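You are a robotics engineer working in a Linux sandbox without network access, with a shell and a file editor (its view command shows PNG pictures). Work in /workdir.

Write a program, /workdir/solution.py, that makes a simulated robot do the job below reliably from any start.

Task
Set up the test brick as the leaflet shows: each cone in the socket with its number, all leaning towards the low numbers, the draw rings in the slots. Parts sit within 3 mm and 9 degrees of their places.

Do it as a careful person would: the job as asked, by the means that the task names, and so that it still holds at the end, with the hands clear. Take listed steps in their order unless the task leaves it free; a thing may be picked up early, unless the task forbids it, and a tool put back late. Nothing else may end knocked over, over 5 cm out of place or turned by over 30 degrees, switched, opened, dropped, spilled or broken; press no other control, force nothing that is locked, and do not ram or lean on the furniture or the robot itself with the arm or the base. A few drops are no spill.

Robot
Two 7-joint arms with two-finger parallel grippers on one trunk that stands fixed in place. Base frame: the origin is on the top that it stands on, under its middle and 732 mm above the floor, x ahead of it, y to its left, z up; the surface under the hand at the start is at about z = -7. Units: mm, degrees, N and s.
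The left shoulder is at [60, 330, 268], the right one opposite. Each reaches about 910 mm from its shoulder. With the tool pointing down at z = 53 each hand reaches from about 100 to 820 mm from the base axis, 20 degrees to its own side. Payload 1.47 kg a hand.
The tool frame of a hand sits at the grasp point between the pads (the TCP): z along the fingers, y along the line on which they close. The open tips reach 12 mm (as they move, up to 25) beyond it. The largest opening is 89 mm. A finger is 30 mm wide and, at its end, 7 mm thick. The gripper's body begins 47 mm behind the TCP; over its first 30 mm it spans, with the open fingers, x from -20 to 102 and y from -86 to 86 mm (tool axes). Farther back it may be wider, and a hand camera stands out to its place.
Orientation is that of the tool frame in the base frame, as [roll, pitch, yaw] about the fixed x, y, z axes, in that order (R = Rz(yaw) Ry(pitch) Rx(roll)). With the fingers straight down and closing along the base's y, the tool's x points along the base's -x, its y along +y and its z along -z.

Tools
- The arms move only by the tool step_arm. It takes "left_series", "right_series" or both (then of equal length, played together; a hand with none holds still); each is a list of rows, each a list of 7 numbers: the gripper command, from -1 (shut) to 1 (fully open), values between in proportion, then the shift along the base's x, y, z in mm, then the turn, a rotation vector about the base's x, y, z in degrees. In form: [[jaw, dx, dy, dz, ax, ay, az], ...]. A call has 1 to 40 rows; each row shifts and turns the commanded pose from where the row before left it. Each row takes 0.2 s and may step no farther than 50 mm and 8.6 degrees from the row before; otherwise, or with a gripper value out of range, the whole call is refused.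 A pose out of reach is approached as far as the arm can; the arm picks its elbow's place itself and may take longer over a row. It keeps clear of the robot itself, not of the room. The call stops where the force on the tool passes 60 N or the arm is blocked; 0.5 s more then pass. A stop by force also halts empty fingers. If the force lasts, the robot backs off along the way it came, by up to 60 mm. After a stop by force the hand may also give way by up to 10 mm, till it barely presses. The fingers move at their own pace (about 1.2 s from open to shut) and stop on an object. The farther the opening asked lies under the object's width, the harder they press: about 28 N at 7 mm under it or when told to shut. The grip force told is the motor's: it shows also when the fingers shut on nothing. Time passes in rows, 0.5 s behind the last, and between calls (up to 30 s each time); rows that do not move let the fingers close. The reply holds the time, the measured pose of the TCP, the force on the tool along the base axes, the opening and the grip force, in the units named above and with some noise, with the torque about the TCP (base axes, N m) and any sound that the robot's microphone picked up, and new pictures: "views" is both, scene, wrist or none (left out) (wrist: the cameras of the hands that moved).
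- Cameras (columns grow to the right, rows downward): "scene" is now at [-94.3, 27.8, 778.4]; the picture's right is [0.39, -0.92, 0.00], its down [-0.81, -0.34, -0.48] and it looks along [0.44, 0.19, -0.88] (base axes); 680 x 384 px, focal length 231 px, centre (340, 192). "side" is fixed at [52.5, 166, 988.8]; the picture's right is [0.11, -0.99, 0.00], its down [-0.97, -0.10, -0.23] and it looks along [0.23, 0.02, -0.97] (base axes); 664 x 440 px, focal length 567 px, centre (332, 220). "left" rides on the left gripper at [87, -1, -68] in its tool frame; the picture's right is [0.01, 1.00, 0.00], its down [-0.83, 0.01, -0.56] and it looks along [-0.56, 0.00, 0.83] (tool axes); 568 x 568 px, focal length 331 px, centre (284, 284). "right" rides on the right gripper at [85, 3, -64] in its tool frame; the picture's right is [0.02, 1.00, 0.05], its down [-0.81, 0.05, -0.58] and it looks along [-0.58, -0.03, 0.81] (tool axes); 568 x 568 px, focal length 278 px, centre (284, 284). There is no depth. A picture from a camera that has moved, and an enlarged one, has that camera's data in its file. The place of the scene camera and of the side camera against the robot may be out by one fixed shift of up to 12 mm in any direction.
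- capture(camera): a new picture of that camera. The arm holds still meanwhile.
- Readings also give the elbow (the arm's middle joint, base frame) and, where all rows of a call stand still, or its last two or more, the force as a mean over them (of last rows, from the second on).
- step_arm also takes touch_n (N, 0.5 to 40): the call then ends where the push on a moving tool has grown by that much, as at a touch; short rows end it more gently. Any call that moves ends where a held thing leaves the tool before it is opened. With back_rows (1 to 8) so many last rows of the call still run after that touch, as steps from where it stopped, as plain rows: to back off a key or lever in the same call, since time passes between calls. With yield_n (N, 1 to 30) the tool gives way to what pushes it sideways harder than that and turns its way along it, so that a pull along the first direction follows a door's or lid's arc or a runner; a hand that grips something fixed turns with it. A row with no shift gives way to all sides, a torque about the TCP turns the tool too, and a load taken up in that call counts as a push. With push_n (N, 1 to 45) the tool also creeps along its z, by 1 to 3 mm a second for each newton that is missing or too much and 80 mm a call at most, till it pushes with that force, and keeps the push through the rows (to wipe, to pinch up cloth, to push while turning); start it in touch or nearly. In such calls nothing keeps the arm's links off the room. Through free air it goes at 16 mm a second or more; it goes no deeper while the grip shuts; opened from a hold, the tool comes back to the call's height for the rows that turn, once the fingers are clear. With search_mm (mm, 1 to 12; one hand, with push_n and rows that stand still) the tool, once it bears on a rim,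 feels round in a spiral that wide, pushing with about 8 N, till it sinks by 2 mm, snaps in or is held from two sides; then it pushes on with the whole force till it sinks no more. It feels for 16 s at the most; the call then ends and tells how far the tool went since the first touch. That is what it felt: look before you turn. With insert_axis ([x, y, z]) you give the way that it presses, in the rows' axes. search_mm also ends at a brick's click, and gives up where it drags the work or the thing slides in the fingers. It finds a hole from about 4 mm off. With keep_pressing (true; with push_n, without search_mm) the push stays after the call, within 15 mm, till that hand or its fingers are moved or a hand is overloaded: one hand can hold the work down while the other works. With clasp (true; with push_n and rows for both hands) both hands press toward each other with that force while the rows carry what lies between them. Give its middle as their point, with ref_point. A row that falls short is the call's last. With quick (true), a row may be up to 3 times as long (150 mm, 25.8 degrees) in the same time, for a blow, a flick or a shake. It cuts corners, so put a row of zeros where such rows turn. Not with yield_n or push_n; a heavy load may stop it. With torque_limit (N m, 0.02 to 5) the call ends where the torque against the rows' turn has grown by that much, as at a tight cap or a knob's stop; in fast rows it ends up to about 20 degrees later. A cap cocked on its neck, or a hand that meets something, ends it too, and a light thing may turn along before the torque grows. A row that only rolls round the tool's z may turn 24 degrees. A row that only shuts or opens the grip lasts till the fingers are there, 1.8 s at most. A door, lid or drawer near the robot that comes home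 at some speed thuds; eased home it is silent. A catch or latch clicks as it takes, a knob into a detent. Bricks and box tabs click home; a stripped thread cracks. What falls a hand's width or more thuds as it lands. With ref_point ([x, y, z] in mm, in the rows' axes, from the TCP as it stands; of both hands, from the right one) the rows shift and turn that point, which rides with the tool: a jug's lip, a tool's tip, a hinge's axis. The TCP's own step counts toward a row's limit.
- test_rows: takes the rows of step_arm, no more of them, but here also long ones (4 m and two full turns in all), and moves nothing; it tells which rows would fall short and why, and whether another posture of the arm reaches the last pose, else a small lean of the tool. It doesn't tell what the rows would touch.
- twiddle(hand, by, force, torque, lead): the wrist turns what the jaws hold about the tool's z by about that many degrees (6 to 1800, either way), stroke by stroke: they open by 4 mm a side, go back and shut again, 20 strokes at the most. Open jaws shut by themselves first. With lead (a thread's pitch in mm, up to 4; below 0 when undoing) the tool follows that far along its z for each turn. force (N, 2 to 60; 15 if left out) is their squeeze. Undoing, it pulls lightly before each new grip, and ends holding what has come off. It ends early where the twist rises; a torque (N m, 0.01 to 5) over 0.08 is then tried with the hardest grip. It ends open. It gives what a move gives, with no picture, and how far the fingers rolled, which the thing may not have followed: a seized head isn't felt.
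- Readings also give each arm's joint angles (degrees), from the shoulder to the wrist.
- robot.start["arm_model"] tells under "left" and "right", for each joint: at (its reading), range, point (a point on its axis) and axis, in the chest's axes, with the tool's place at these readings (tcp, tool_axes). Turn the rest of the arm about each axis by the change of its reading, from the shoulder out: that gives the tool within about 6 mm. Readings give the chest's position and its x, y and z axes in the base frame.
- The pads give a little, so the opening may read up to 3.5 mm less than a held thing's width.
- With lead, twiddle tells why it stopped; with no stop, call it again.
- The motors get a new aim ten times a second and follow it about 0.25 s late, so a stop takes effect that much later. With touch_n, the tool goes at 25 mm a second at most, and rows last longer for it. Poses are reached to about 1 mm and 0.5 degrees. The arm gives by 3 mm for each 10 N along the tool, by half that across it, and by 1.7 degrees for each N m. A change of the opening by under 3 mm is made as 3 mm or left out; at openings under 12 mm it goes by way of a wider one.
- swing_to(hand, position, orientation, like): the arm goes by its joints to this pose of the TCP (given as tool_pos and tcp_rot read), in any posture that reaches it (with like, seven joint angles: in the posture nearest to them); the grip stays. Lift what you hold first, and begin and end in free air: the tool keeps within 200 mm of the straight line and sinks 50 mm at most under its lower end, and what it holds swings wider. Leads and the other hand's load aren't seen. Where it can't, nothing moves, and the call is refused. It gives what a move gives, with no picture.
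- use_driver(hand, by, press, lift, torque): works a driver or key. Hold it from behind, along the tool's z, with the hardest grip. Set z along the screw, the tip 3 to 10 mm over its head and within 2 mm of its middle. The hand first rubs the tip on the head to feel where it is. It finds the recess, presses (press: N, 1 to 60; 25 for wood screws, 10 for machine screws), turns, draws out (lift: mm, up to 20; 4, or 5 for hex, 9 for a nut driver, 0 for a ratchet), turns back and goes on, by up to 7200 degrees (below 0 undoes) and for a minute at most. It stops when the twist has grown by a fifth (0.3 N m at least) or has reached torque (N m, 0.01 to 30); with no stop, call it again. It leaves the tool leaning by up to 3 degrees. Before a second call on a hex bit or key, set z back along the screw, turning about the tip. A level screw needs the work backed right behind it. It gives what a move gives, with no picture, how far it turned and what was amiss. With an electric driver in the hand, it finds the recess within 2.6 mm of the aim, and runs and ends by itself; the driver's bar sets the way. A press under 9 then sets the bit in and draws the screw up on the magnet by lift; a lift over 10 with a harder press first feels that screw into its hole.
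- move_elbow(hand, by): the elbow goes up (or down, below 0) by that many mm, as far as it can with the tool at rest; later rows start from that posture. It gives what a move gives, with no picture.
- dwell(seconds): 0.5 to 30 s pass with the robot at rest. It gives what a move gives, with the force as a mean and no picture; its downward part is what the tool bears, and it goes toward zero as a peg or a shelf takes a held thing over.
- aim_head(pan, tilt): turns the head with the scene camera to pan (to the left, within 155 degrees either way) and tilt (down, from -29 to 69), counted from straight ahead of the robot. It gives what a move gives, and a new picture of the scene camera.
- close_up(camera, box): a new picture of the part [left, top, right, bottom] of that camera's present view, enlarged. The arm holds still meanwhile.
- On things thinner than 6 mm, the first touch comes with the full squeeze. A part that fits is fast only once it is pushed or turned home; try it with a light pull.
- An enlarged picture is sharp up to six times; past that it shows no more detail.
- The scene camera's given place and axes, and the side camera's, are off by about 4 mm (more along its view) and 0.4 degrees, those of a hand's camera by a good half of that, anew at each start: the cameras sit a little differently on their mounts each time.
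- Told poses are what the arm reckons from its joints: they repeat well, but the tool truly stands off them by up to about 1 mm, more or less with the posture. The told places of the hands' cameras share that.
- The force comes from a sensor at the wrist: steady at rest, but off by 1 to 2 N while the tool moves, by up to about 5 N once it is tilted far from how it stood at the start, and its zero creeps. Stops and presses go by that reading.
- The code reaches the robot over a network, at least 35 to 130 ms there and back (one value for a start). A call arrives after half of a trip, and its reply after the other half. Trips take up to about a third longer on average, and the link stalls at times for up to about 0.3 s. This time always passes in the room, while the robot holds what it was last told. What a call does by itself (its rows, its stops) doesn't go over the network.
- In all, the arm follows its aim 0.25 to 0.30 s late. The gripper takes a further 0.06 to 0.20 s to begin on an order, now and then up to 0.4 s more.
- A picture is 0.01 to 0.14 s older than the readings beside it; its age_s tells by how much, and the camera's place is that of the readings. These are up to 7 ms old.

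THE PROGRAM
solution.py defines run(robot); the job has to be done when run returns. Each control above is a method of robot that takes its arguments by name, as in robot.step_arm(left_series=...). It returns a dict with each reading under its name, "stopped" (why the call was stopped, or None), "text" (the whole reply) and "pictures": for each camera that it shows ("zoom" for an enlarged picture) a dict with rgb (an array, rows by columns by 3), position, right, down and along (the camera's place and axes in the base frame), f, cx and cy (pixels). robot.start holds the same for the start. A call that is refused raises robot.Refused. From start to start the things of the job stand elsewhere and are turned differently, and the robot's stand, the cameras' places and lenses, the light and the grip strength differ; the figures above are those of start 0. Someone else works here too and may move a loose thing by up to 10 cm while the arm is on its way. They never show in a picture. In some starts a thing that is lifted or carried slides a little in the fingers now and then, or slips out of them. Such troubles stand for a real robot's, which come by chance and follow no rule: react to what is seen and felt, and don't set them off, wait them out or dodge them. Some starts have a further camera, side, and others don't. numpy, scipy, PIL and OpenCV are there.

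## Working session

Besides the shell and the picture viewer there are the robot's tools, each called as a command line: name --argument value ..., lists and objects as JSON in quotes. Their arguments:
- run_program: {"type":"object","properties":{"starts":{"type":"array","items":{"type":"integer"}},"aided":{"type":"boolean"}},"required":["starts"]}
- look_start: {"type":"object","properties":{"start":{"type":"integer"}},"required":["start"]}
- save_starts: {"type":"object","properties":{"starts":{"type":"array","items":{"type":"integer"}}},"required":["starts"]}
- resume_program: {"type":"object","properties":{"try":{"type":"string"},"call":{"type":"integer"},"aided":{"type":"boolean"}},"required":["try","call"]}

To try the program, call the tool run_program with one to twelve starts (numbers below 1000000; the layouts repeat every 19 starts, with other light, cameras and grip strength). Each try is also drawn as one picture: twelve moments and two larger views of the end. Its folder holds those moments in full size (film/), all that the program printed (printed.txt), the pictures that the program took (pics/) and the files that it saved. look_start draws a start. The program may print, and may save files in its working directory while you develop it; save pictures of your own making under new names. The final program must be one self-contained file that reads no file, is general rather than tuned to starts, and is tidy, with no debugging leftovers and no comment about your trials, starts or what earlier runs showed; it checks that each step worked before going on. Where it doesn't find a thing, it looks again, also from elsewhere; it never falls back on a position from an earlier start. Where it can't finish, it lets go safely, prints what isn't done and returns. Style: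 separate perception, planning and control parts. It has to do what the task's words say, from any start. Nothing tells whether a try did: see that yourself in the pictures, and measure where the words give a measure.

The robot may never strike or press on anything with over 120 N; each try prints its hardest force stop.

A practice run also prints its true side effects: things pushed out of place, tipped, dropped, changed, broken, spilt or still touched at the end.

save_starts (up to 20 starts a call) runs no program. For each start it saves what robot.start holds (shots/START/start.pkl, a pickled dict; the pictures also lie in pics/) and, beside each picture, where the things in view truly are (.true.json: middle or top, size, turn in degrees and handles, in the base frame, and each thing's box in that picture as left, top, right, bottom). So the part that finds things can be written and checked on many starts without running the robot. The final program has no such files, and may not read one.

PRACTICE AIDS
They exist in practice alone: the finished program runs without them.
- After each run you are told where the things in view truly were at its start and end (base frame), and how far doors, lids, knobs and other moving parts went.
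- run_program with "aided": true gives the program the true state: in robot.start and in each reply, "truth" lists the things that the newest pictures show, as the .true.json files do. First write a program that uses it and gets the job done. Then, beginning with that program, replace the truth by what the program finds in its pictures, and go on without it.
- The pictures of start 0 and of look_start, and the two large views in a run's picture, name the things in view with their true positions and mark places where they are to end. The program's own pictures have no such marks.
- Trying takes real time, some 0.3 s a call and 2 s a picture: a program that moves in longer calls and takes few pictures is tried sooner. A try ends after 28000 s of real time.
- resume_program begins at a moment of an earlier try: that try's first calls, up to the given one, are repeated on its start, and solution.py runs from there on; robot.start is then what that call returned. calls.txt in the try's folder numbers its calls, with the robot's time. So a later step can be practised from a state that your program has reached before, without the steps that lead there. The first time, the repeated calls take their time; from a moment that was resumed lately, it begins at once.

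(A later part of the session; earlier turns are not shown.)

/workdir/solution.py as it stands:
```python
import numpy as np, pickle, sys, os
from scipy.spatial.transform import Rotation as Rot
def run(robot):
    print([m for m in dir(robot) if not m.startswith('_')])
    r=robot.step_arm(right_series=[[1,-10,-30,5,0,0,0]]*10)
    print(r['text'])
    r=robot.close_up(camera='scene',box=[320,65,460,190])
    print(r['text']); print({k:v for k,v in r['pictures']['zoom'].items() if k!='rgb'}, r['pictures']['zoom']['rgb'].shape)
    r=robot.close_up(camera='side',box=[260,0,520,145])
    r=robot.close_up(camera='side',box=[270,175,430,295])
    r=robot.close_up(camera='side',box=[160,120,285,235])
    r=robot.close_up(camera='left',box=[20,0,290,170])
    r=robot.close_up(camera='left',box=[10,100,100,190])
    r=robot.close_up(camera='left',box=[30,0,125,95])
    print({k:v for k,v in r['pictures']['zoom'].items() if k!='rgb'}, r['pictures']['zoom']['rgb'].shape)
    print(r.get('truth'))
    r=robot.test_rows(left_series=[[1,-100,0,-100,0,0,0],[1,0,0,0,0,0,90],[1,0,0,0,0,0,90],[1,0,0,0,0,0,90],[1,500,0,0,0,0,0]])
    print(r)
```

View /workdir/v/scenes1.png

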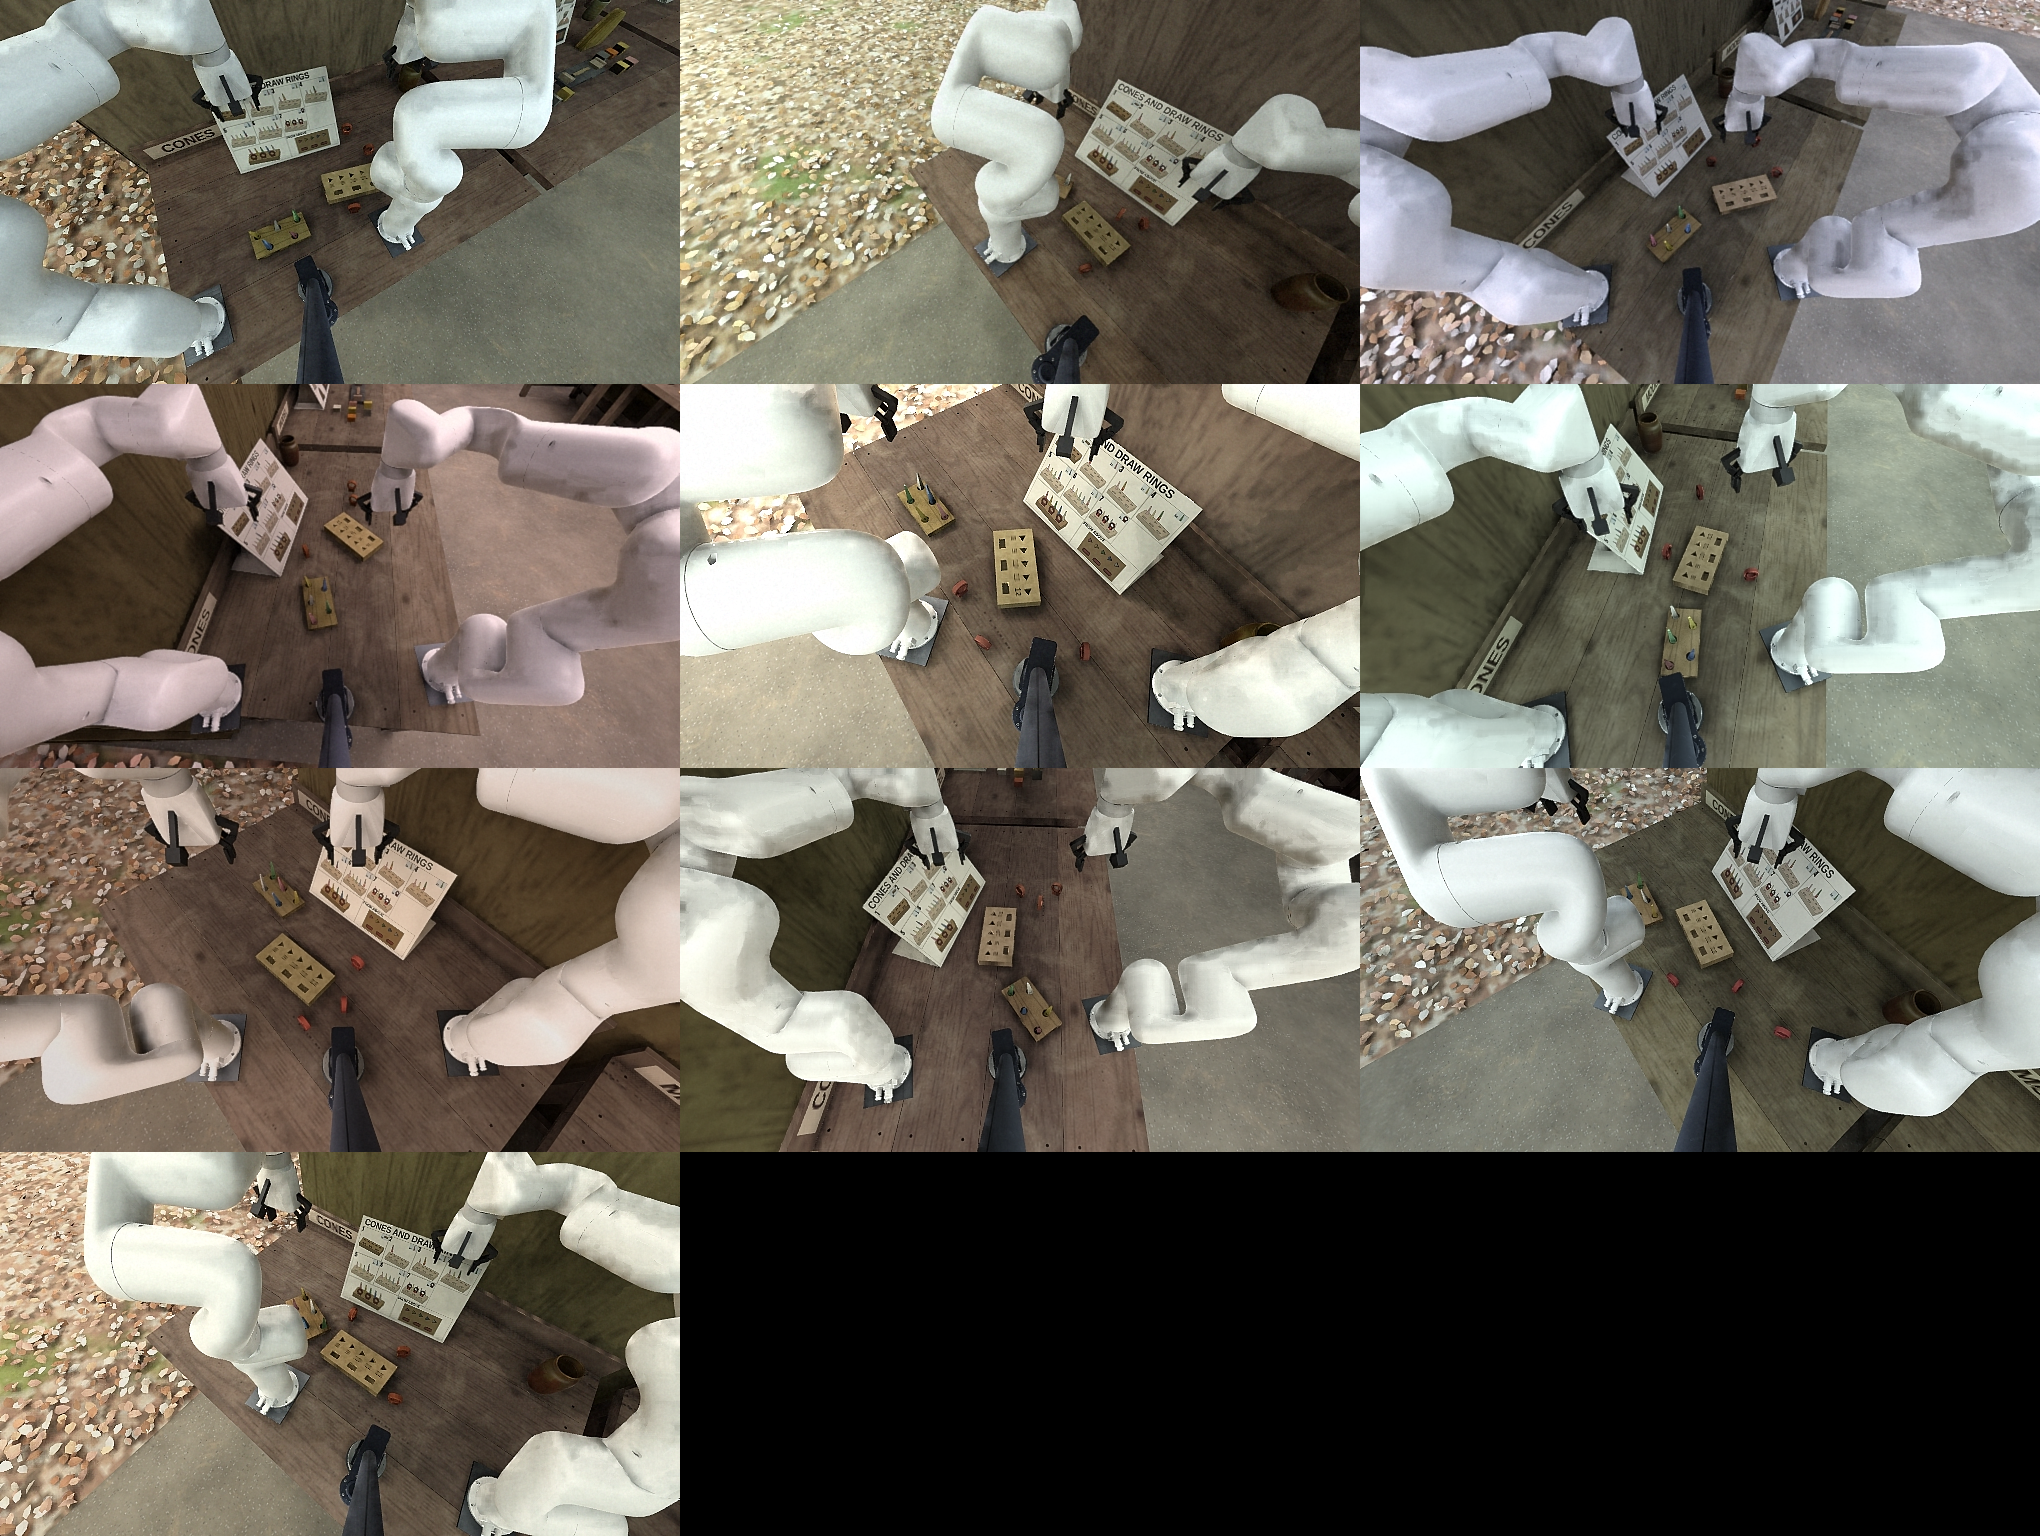

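```bash
cd /workdir; ls -R runs/002_start0; cut -c1-400 runs/002_start0/printed.txt; cat runs/002_start0/calls.txt | cut -c1-200; python3 -c "
from PIL import Image;import glob
for f in sorted(glob.glob('runs/002_start0/pics/*.png')): print(f,Image.open(f).size)"
```

```text
runs/002_start0:
calls.txt
film
film.png
pics
printed.txt
solution.py

runs/002_start0/film:
00_0s.png
01_0s.png
02_0s.png
03_0s.png
04_0s.png
05_0s.png
06_4s.png
07_4s.png
08_4s.png
09_4s.png
10_4s.png
11_4s.png

runs/002_start0/pics:
000_left.json
000_left.png
000_right.json
000_right.png
000_scene.json
000_scene.png
000_side.json
000_side.png
002_zoom.json
002_zoom.png
003_zoom.json
003_zoom.png
004_zoom.json
004_zoom.png
005_zoom.json
005_zoom.png
006_zoom.json
006_zoom.png
007_zoom.json
007_zoom.png
008_zoom.json
008_zoom.png
['Refused', 'start']
t: 2.8
left_tool_pos: [422.7, 499.7, 337.6]
left_tcp_rot: [180.0, 0.0, 180.0]
left_ft_force: [-0.1, -0.1, 0.0]
left_moment: [0.01, -0.02, 0.0]
left_opening: 88.8
left_grasp_force: 0.1
left_joint angles: [-49.6, -16.4, 20.9, 114.6, 5.9, 80.8, 149.5]
left_elbow: [51.1, 291.1, 563.1]
right_tool_pos: [362.2, -277.9, 377.5]
right_tcp_rot: [179.9, 0.1, 179.9]
right_ft_force: [-0.1, -0.1, -0.2]
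right_moment: [0.01, -0.01, -0.01]
right_opening: 88.8
right_grasp_force: 0.0
right_joint angles: [20.6, -32.6, -7.4, 121.7, -3.9, 90.6, -165.6]
right_elbow: [-44.1, -376.1, 543.1]
right joints allow a turn about the tool's z of: [360.0, -90.0]
chest position: [-0.0, -0.0, 268.0]
chest axes: [[1.0, -0.0001, 0.0], [0.0001, 1.0, 0.0], [0.0, 0.0, 1.0]]
head pan, tilt: [22.9, 61.4]
3.07 times; it has an f, cx and cy of its own
{'position': array([-94.3,  27.8, 778.4]), 'right': array([ 0.3898, -0.9209,  0.    ]), 'down': array([-0.8084, -0.3421, -0.4791]), 'along': array([ 0.4412,  0.1867, -0.8778]), 'f': 709.5, 'cx': 186.4, 'cy': 390.1, 'age_s': 0.033} (384, 680, 3)
{'position': array([335.3, 498.9, 406.8]), 'right': array([-0.0041,  1.    , -0.0032]), 'down': array([0.8292, 0.0051, 0.5589]), 'along': array([ 5.590e-01, -4.000e-04, -8.292e-01]), 'f': 1979.2, 'cx': 1518.7, 'cy': 1698.0, 'age_s': 0.033} (568, 568, 3)
[{'name': 'firing cone', 'centre': [342.0, 445.0, 38.0], 'size': [21.0, 18.0, 74.0], 'yaw': 35.0, 'tilt': 0, 'foot_top_z': [1.0, 75.0]}, {'name': 'firing cone', 'centre': [401.0, 444.0, 38.0], 'size': [21.0, 18.0, 74.0], 'yaw': 9.0, 'tilt': 0, 'foot_top_z': [1.0, 75.0]}, {'name': 'firing cone', 'centre': [322.0, 315.0, 38.0], 'size': [21.0, 18.0, 74.0], 'yaw': 41.0, 'tilt': 0, 'foot_top_z': [1.0, 
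{'stopped': None, 'text': 'left hand would fall short: row 3, 4, 5 (row 3: joint 2, 7 at its end (1 is at the shoulder); short by 2.0 mm and 73.0 degrees; no clear posture reaches the last pose from here)', 'left hand would fall short': 'row 3, 4, 5 (row 3: joint 2, 7 at its end (1 is at the shoulder); short by 2.0 mm and 73.0 degrees; no clear posture reaches the last pose from here)', 'truth': [
1 2.8 s step_arm
2 2.9 s close_up
3 3.0 s close_up
4 3.1 s close_up
5 3.3 s close_up
6 3.4 s close_up
7 3.5 s close_up
8 3.7 s close_up
9 3.8 s test_rows
runs/002_start0/pics/000_left.png (568, 568)
runs/002_start0/pics/000_right.png (568, 568)
runs/002_start0/pics/000_scene.png (680, 384)
runs/002_start0/pics/000_side.png (664, 440)
runs/002_start0/pics/002_zoom.png (680, 384)
runs/002_start0/pics/003_zoom.png (664, 440)
runs/002_start0/pics/004_zoom.png (664, 440)
runs/002_start0/pics/005_zoom.png (664, 440)
runs/002_start0/pics/006_zoom.png (568, 568)
runs/002_start0/pics/007_zoom.png (568, 568)
runs/002_start0/pics/008_zoom.png (568, 568)
```

View /workdir/runs/002_start0/film.png

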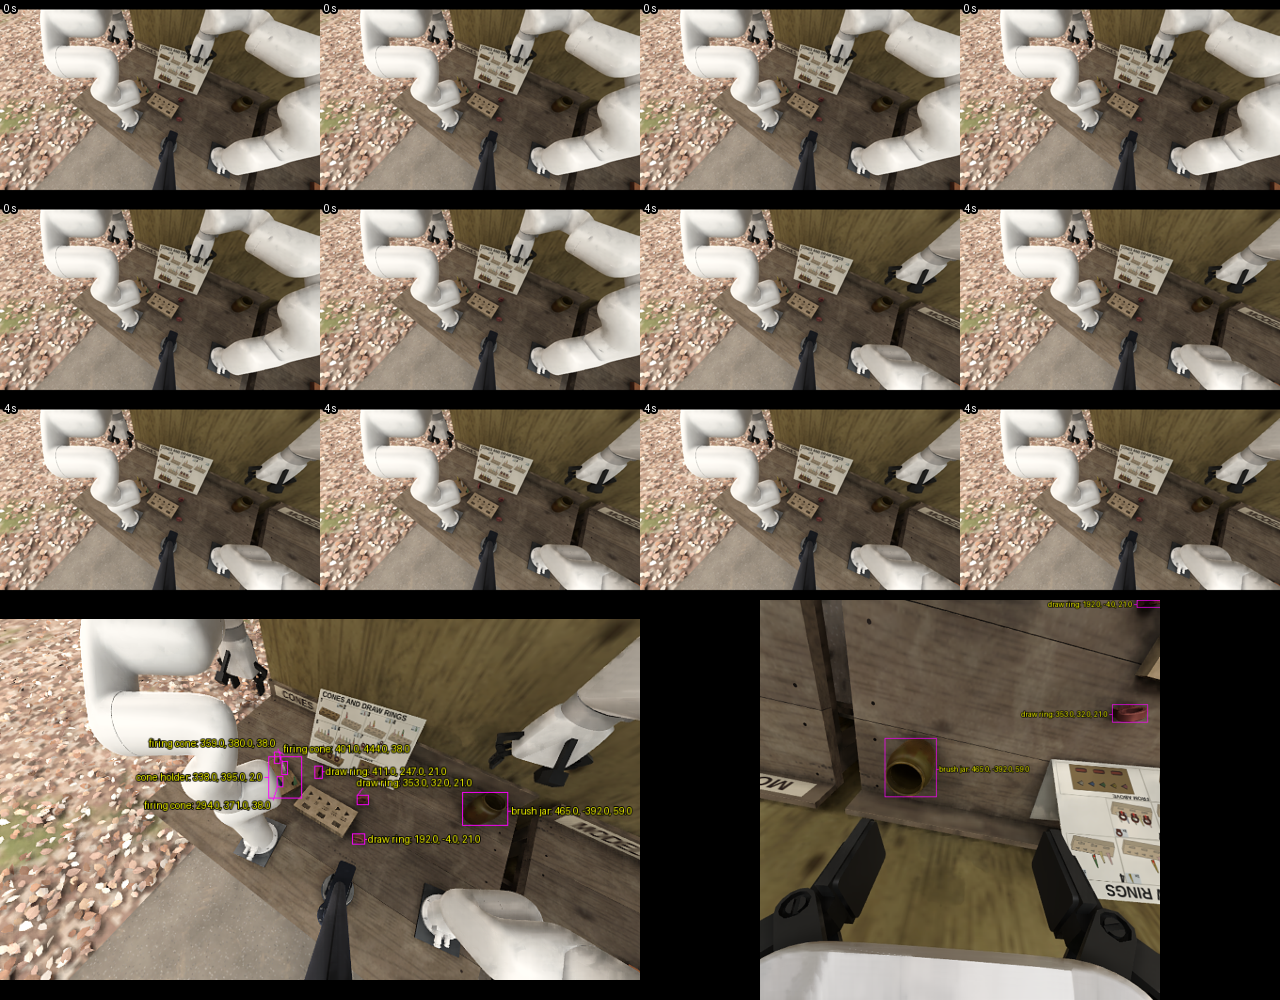

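```bash
cd /workdir; cat > mont.py <<'EOF'
import sys
from PIL import Image
def mont(files,out,cols,cell=None):
    ims=[Image.open(f).convert('RGB') if isinstance(f,str) else Image.fromarray(f) for f in files]
    if cell: ims=[i.resize((cell,int(i.height*cell/i.width)),Image.LANCZOS) for i in ims]
    w=max(i.width for i in ims);h=max(i.height for i in ims)
    M=Image.new('RGB',(w*min(cols,len(ims)),h*((len(ims)+cols-1)//cols)))
    for k,i in enumerate(ims): M.paste(i,(w*(k%cols),h*(k//cols)))
    M.save(out)
if __name__=='__main__':
    mont(sys.argv[4:],sys.argv[1],int(sys.argv[2]),int(sys.argv[3]))
EOF
python3 mont.py v/m.png 3 0 runs/002_start0/pics/00[234678]_zoom.png
```

```text
(no output)
```

View /workdir/v/m.png

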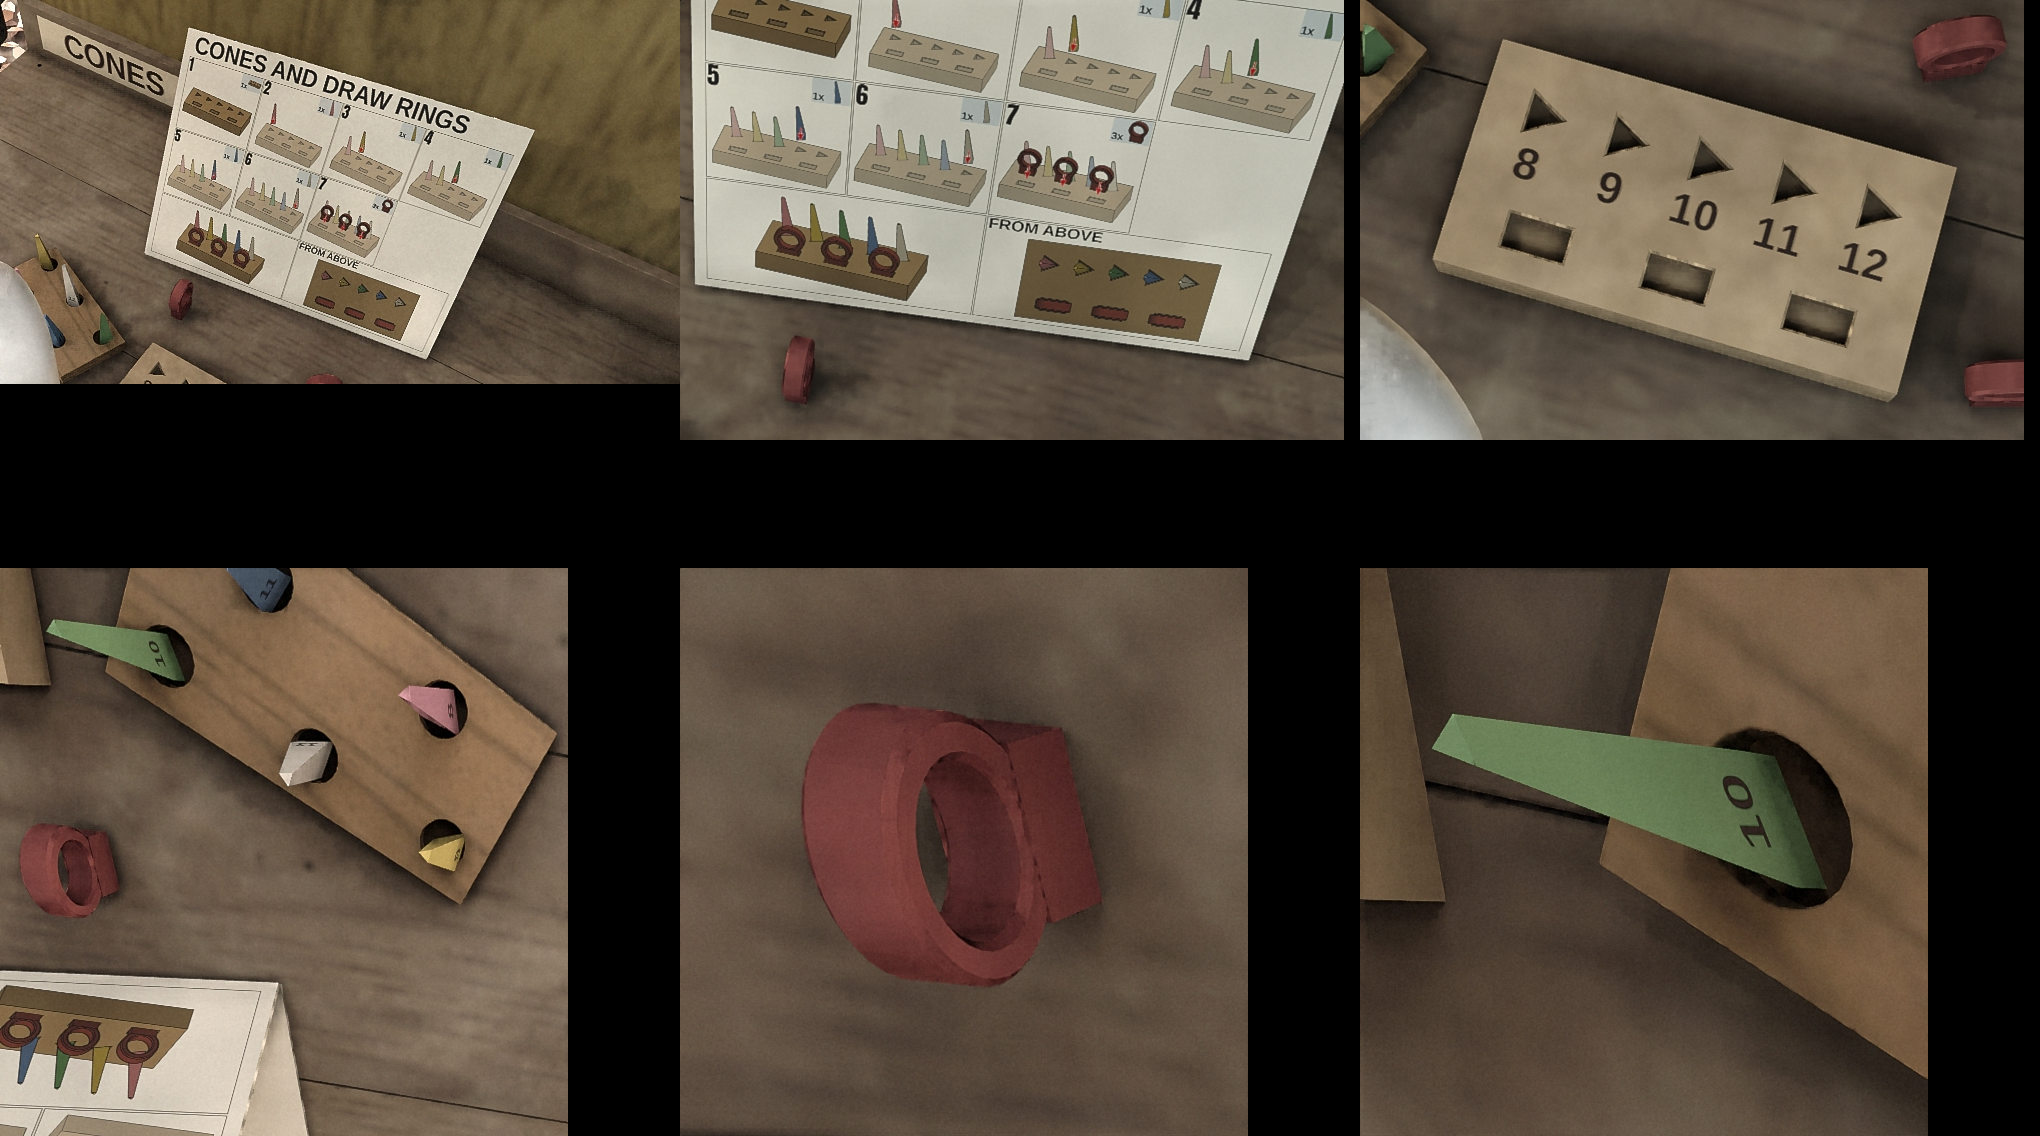

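```bash
cd /workdir; cat > dev.py <<'EOF'
import numpy as np, cv2, pickle, json, glob, os
from PIL import Image
from mont import mont
def truth(s):
    th={}
    for f in glob.glob(f'shots/{s}/pics/*.true.json'):
        for t in json.load(open(f))['things']:
            th[(t['name'],tuple(t['centre']))]=t
    return list(th.values())
def start(s): return pickle.load(open(f'shots/{s}/start.pkl','rb'))
def loadpic(f):
    f=f.rsplit('.',1)[0] if f.endswith(('.png','.json')) else f
    d=json.load(open(f+'.json'))
    for k in ('position','right','down','along'): d[k]=np.array(d[k])
    d['rgb']=np.array(Image.open(f+'.png').convert('RGB'));return d
def proj(p,X):
    d=np.asarray(X,float)-p['position']; z=d@p['along']
    return np.stack([p['cx']+p['f']*(d@p['right'])/z,p['cy']+p['f']*(d@p['down'])/z],-1)
def rect(p,o,u,v,W,H):
    j,i=np.meshgrid((np.arange(W)+.5)/W,(np.arange(H)+.5)/H)
    X=o+j[...,None]*u+i[...,None]*v
    q=(proj(p,X)-.5).astype(np.float32)
    return cv2.remap(p['rgb'],q[...,0],q[...,1],cv2.INTER_CUBIC)
def Rz(a):
    a=np.radians(a);return np.array([[np.cos(a),-np.sin(a),0],[np.sin(a),np.cos(a),0],[0,0,1]])
EOF
python3 -c "
from dev import *
ims=[]
for s in range(20):
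    T=truth(s);d=start(s)
    L=[t for t in T if t['name']=='leaflet'][0];B=[t for t in T if t['name']=='test brick'][0]
    R=Rz(L['yaw']);c=np.array(L['centre']);w,dp,h=L['size']
    tl=c+R@[-w/2,dp*.2,h/2];bl=c+R@[-w/2,-dp/2,-h/2]
    a=rect(d['pictures']['scene'],tl,R@[w,0,0],bl-tl,330,230)
    R=Rz(B['yaw']);c=np.array(B['centre']);w,dp,h=B['size']
    b=rect(d['pictures']['side'],c+R@[-w*.55,dp*.6,h/2],R@[w*1.1,0,0],R@[0,-dp*1.2,0],220,120)
    o=np.zeros((350,330,3),np.uint8);o[:230]=a;o[230:,:220]=b;ims.append(o)
mont(ims,'v/m.png',5)
"
```

```text
(no output)
```

View /workdir/v/m.png

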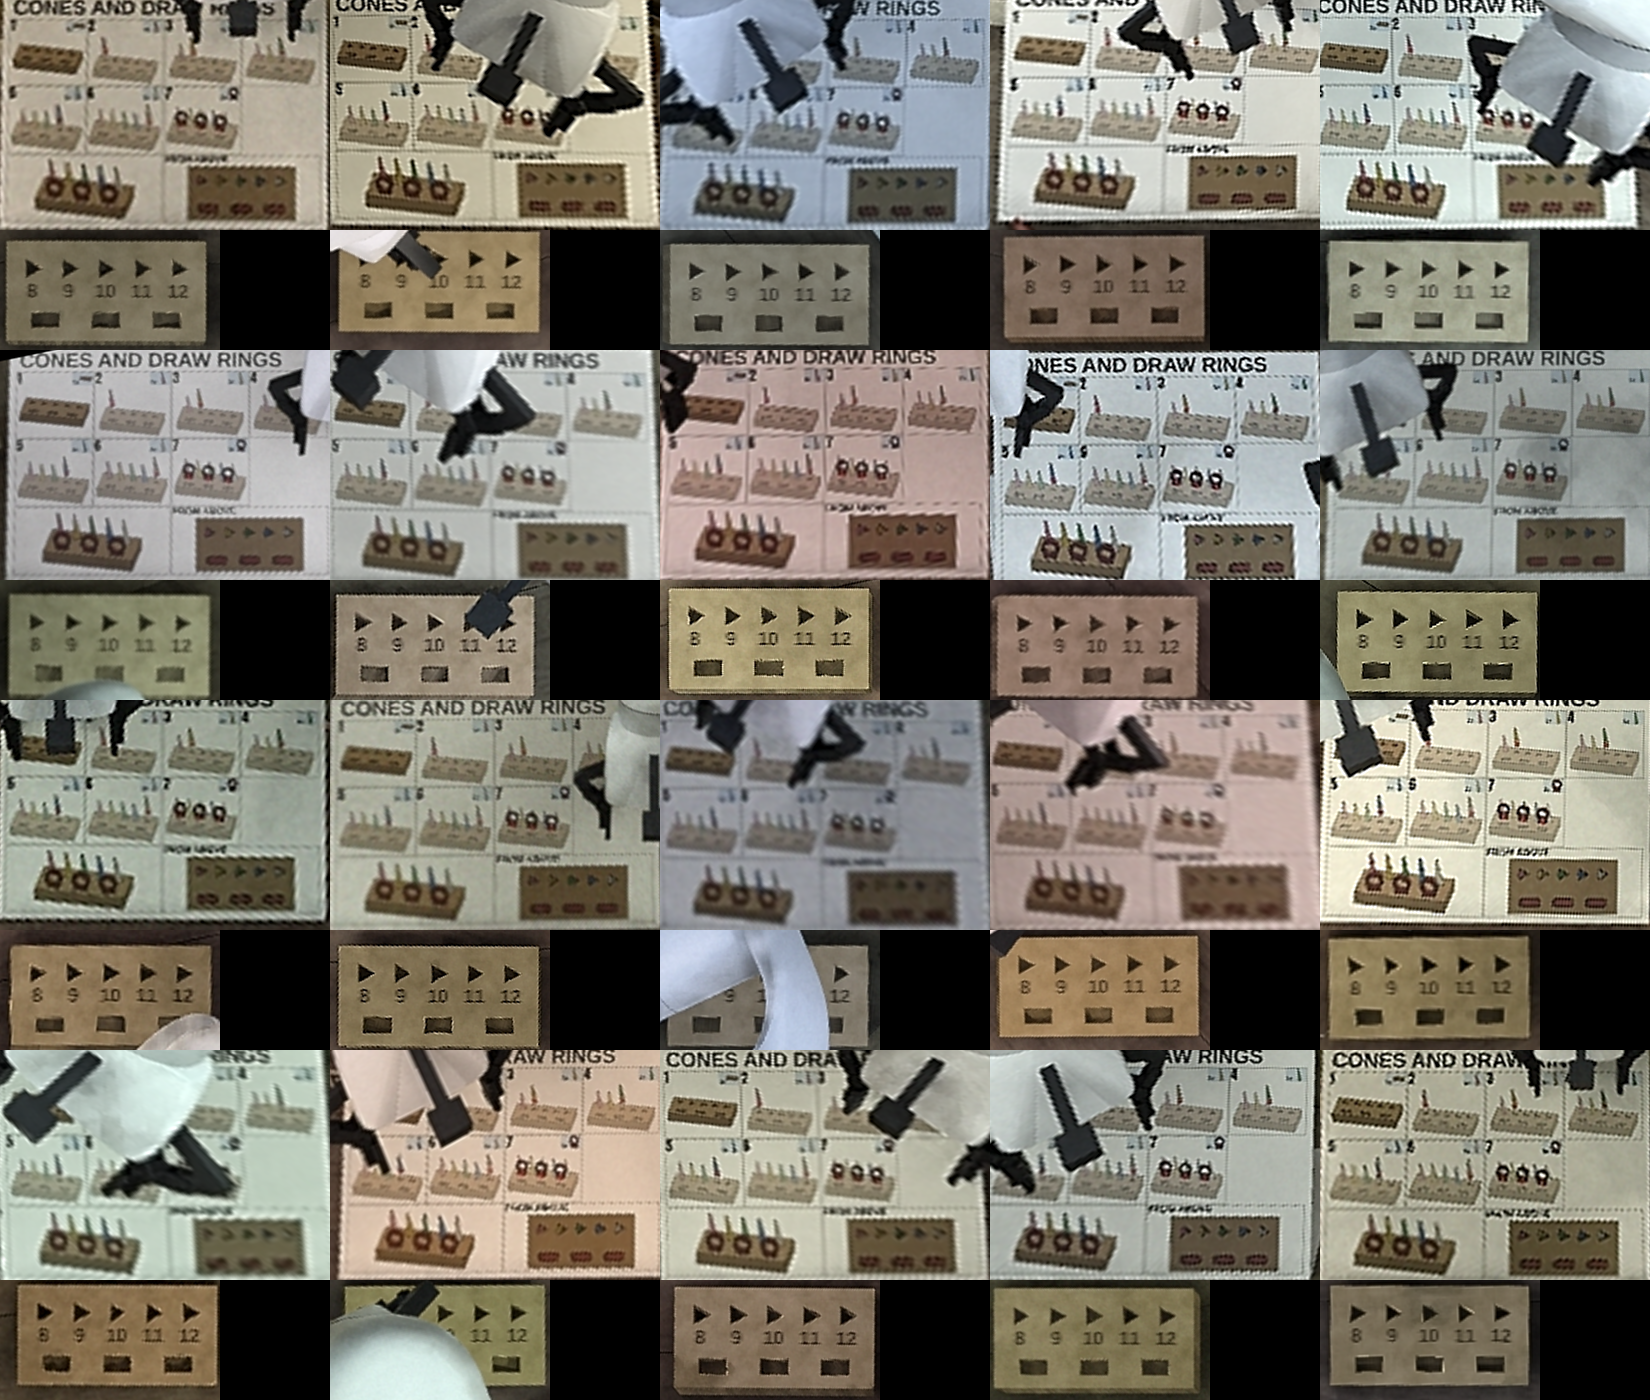

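```bash
cd /workdir; cat > exp_lib.py <<'EOF'
import numpy as np, pickle, sys, os
from scipy.spatial.transform import Rotation as Rot
def down(yaw,tilt=0):
    return (Rot.from_euler('z',yaw,degrees=True)*Rot.from_euler('x',180,degrees=True)*Rot.from_euler('y',tilt,degrees=True)).as_matrix()
def Rz(a): return Rot.from_euler('z',a,degrees=True).as_matrix()
class X:
    def __init__(s,robot):
        s.robot=robot;s.r=robot.start;s.jaw={'left':1,'right':1};s.log=[]
        s.cam={}
        for h in ('left','right'):
            p=robot.start['pictures'][h];P,R=s.pose(h)
            s.cam[h]=(R.T@(p['position']-P),R.T@np.stack([p['right'],p['down'],p['along']],1),p['f'])
    def pose(s,h): return np.array(s.r[h+'_tool_pos']),Rot.from_euler('xyz',s.r[h+'_tcp_rot'],degrees=True).as_matrix()
    def move(s,h,P=None,R=None,jaw=None,step=30,turn=0,**k):
        P0,R0=s.pose(h)
        if jaw is not None: s.jaw[h]=jaw
        d=np.zeros(3) if P is None else np.array(P)-P0
        w=np.zeros(3) if R is None else Rot.from_matrix(R@R0.T).as_rotvec(degrees=True)
        n=max(1,int(np.ceil(max(np.linalg.norm(d)/step,np.linalg.norm(w)/8))))
        rows=[[s.jaw[h],*(d/n),*(w/n)]]*n
        for i in range(0,n,40):
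            s.r=s.robot.step_arm(**{h+'_series':rows[i:i+40]},**k)
            if s.r['stopped']: print('STOP',s.r['stopped']);break
        P1,R1=s.pose(h)
        print(h,P1,s.r[h+'_tcp_rot'],'err',np.round(P1-P0-d,1),'F',s.r[h+'_ft_force'],'op',s.r[h+'_opening'],s.r[h+'_grasp_force'],s.r[h+'_joint angles'],{k:v for k,v in s.r.items() if 'sound' in k or 'short' in k})
        return s.r
    def grip(s,h,mm): return s.move(h,jaw=float(np.clip(mm/88.8*2-1,-1,1)))
    def keep(s,tag,h,p,r):
        p=dict(p);p['tag']=tag;p['cam']=h;p['read']={k:v for k,v in s.r.items() if k not in('pictures','arm_model')};p['truth']=r.get('truth');s.log.append(p);return p
    def shot(s,h,tag=''):
        r=s.robot.capture(camera=h);return s.keep(tag,h,r['pictures'][h],r)
    def zoom(s,h,X,rad,tag=''):
        P,R=s.pose(h);c,C,f=s.cam[h]
        v=C.T@(R.T@(np.array(X)-P)-c);u=284+f*v[:2]/v[2];q=min(283,max(47.5,f*rad/v[2]))
        u=np.clip(u,q,568-q)
        r=s.robot.close_up(camera=h,box=[int(u[0]-q),int(u[1]-q),int(u[0]+q),int(u[1]+q)]);return s.keep(tag,h,r['pictures']['zoom'],r)
    def save(s): pickle.dump(s.log,open('log.pkl','wb'))
EOF
cat exp_lib.py > solution.py; cat >> solution.py <<'EOF'
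def run(robot):
    x=X(robot)
    try:
        T=robot.start['truth']
        cones=[t for t in T if t['name']=='firing cone']
        x.move('right',[330,-280,330])
        for yaw in (180,130,80,30):
            x.move('left',[360,400,150],down(yaw))
            x.shot('left','holder')
            for i,c in enumerate(cones): x.zoom('left',c['centre'],45,f'cone{i}')
        x.move('left',[400,250,200],down(120))
        for yaw in (100,170):
            x.move('left',[390,247,120],down(yaw)); x.zoom('left',[411,247,21],40,'ring')
        for yaw,z in ((170,200),(170,100),(100,130),(30,130)):
            x.move('left',[280,150,z],down(yaw)); x.shot('left','brick'); x.zoom('left',[280,150,25],30,'socket'); x.zoom('left',[225,155,25],30,'slot')
        x.move('left',[300,250,250],down(90))
        x.move('left',[300,250,250],down(90,-56))
        for yaw in (180,270):
            x.move('right',[300,-30,190],down(yaw))
            for op in (89,40,15,0):
                x.grip('right',op); x.shot('left',f'grip{op}'); x.zoom('left',[300,-30,200],70,f'grip{op}z'); x.shot('right',f'own{op}')
    finally: x.save()
EOF
```

```text
(no output)
```

run_program --starts '[0]' --aided true

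```text
start 0: the program ran to its end; ended at 57 s after 86 calls; force stops 0; side effects: none; picture: runs/003_start0/film.png
truly, at the start (base frame, mm): firing cone middle [342.0, 445.0, 38.0], turned 35.0 degrees; firing cone middle [401.0, 444.0, 38.0], turned 9.0 degrees; firing cone middle [322.0, 315.0, 38.0], turned 41.0 degrees; firing cone middle [294.0, 371.0, 38.0], turned -14.0 degrees; firing cone middle [359.0, 380.0, 38.0], turned -120.0 degrees; draw ring middle [411.0, 247.0, 21.0], turned -5.0 degrees; draw ring middle [192.0, -4.0, 21.0], turned 97.0 degrees; draw ring middle [353.0, 32.0, 21.0], turned -73.0 degrees; leaflet middle [564.0, 125.0, 122.0], turned -92.0 degrees; cone holder middle [338.0, 395.0, 2.0], turned -123.0 degrees; test brick middle [256.0, 150.0, 9.0], turned -100.0 degrees
truly, at the end (base frame, mm): firing cone middle [342.0, 445.0, 38.0], turned 35.0 degrees; firing cone middle [401.0, 444.0, 38.0], turned 9.0 degrees; firing cone middle [322.0, 315.0, 38.0], turned 41.0 degrees; firing cone middle [294.0, 371.0, 38.0], turned -14.0 degrees; firing cone middle [359.0, 380.0, 38.0], turned -120.0 degrees; draw ring middle [411.0, 247.0, 21.0], turned -5.0 degrees; draw ring middle [192.0, -4.0, 21.0], turned 97.0 degrees; draw ring middle [353.0, 32.0, 21.0], turned -73.0 degrees; test brick middle [256.0, 150.0, 9.0], turned -100.0 degrees; cone holder middle [338.0, 395.0, 2.0], turned -123.0 degrees; leaflet middle [564.0, 125.0, 122.0], turned -92.0 degrees; brush jar middle [465.0, -392.0, 59.0], turned 134.0 degrees
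9 246.6 119.5] [179.8, -0.1, 170.1] err [-0.1 -0.4 -0.5] F [0.0, 0.1, 0.3] op 88.8 0.1 [-29.8, -20.7, 45.0, 151.4, 20.2, 45.6, 168.8] {}
left [279.5 149.9 200. ] [179.8, 0.2, 169.9] err [-0.5 -0.1  0. ] F [0.1, 0.2, 0.2] op 88.8 0.0 [-23.5, -61.5, 50.4, 150.3, 43.0, 81.9, 169.2] {}
left [280.6 149.8 100.2] [179.9, -0.1, 170.0] err [ 0.6 -0.2  0.2] F [0.4, 0.2, 0.0] op 88.8 0.0 [-25.3, -55.6, 67.6, 158.8, 56.8, 65.7, 166.3] {}
left [279.5 149.9 129.8] [-179.7, 0.0, 99.9] err [-0.5 -0.1 -0.2] F [-0.1, 0.0, -0.2] op 88.8 0.0 [-14.0, -46.6, 53.9, 158.5, 42.2, 61.5, 105.6] {}
left [280.2 150.  129.8] [179.8, 0.1, 29.9] err [ 0.2  0.  -0.2] F [0.3, -0.2, -0.3] op 88.8 0.2 [-1.1, -37.8, 42.0, 160.0, 30.7, 54.0, 45.1] {}
left [300.  250.7 250.4] [-179.9, -0.1, 90.3] err [0.  0.7 0.4] F [-0.1, -0.1, 0.2] op 88.8 0.0 [-22.6, -54.2, 29.8, 149.3, 24.0, 81.9, 82.6] {}
left [300.9 249.7 249.1] [179.8, 55.9, 89.7] err [ 0.9 -0.3 -0.9] F [0.0, 0.1, 0.2] op 88.8 0.0 [-20.5, -35.7, -6.2, 156.6, 45.2, 89.6, 51.7] {}
right [299.9 -30.4 190. ] [179.9, 0.1, 179.9] err [-0.1 -0.4  0. ] F [-0.3, 0.0, 0.2] op 88.8 0.0 [33.8, -14.5, 16.7, 138.0, 5.0, 56.0, -132.7] {}
right [298.9 -31.1 190.3] [180.0, 0.1, 179.9] err [-1.  -0.7  0.3] F [-0.4, -0.3, -0.1] op 88.8 0.0 [33.8, -14.7, 16.8, 138.2, 5.1, 56.0, -132.6] {}
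right [298.9 -31.1 190.2] [180.0, 0.1, 179.9] err [ 0.   0.  -0.1] F [-0.4, -0.2, 0.0] op 40.4 0.0 [33.8, -14.7, 16.8, 138.2, 5.1, 56.0, -132.6] {}
right [298.9 -31.1 190.2] [180.0, 0.0, 179.9] err [0. 0. 0.] F [-0.2, -0.1, 0.1] op 15.2 0.0 [33.8, -14.7, 16.8, 138.2, 5.1, 56.0, -132.6] {}
right [298.9 -31.1 190.1] [180.0, 0.0, 179.9] err [ 0.   0.  -0.1] F [-0.3, -0.1, -0.1] op 0.0 20.6 [33.8, -14.7, 16.8, 138.2, 5.1, 56.0, -132.6] {}
right [300.7 -29.7 190. ] [-180.0, 0.2, -89.7] err [0.7 0.3 0. ] F [-0.3, 0.0, 0.1] op 0.0 20.8 [138.1, -59.5, -68.9, 133.2, -54.1, 82.9, -175.5] {}
right [301.1 -29.4 189.9] [-180.0, 0.2, -89.8] err [ 0.4  0.3 -0.1] F [-0.1, -0.1, -0.1] op 88.8 0.0 [138.1, -59.3, -69.0, 133.1, -54.0, 82.7, -175.5] {}
right [301.1 -29.4 190. ] [-180.0, 0.2, -89.8] err [0.  0.  0.1] F [-0.1, 0.0, -0.2] op 39.6 0.1 [138.1, -59.3, -69.0, 133.1, -54.0, 82.7, -175.5] {}
right [301.1 -29.4 189.9] [-180.0, 0.2, -89.8] err [ 0.   0.  -0.1] F [0.0, 0.0, -0.1] op 14.4 0.2 [138.0, -59.3, -69.0, 133.1, -54.0, 82.7, -175.5] {}
right [301.1 -29.4 189.9] [-180.0, 0.2, -89.8] err [0. 0. 0.] F [-0.2, 0.0, -0.1] op 0.0 22.6 [138.1, -59.3, -69.0, 133.1, -54.0, 82.7, -175.5] {}
```

```bash
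cd /workdir; ls runs/003_start0; python3 -c "
from dev import *
L=pickle.load(open('runs/003_start0/log.pkl','rb'))
print([(i,p['tag']) for i,p in enumerate(L)])
mont([p['rgb'] for p in L[:24]],'v/m.png',6,330)
mont([p['rgb'] for p in L[24:38]],'v/m2.png',5,400)
mont([p['rgb'] for p in L[38:]],'v/m3.png',6,330)
"
```

```text
calls.txt
film
film.png
log.pkl
pics
printed.txt
solution.py
[(0, 'holder'), (1, 'cone0'), (2, 'cone1'), (3, 'cone2'), (4, 'cone3'), (5, 'cone4'), (6, 'holder'), (7, 'cone0'), (8, 'cone1'), (9, 'cone2'), (10, 'cone3'), (11, 'cone4'), (12, 'holder'), (13, 'cone0'), (14, 'cone1'), (15, 'cone2'), (16, 'cone3'), (17, 'cone4'), (18, 'holder'), (19, 'cone0'), (20, 'cone1'), (21, 'cone2'), (22, 'cone3'), (23, 'cone4'), (24, 'ring'), (25, 'ring'), (26, 'brick'), (27, 'socket'), (28, 'slot'), (29, 'brick'), (30, 'socket'), (31, 'slot'), (32, 'brick'), (33, 'socket'), (34, 'slot'), (35, 'brick'), (36, 'socket'), (37, 'slot'), (38, 'grip89'), (39, 'grip89z'), (40, 'own89'), (41, 'grip40'), (42, 'grip40z'), (43, 'own40'), (44, 'grip15'), (45, 'grip15z'), (46, 'own15'), (47, 'grip0'), (48, 'grip0z'), (49, 'own0'), (50, 'grip89'), (51, 'grip89z'), (52, 'own89'), (53, 'grip40'), (54, 'grip40z'), (55, 'own40'), (56, 'grip15'), (57, 'grip15z'), (58, 'own15'), (59, 'grip0'), (60, 'grip0z'), (61, 'own0')]
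```

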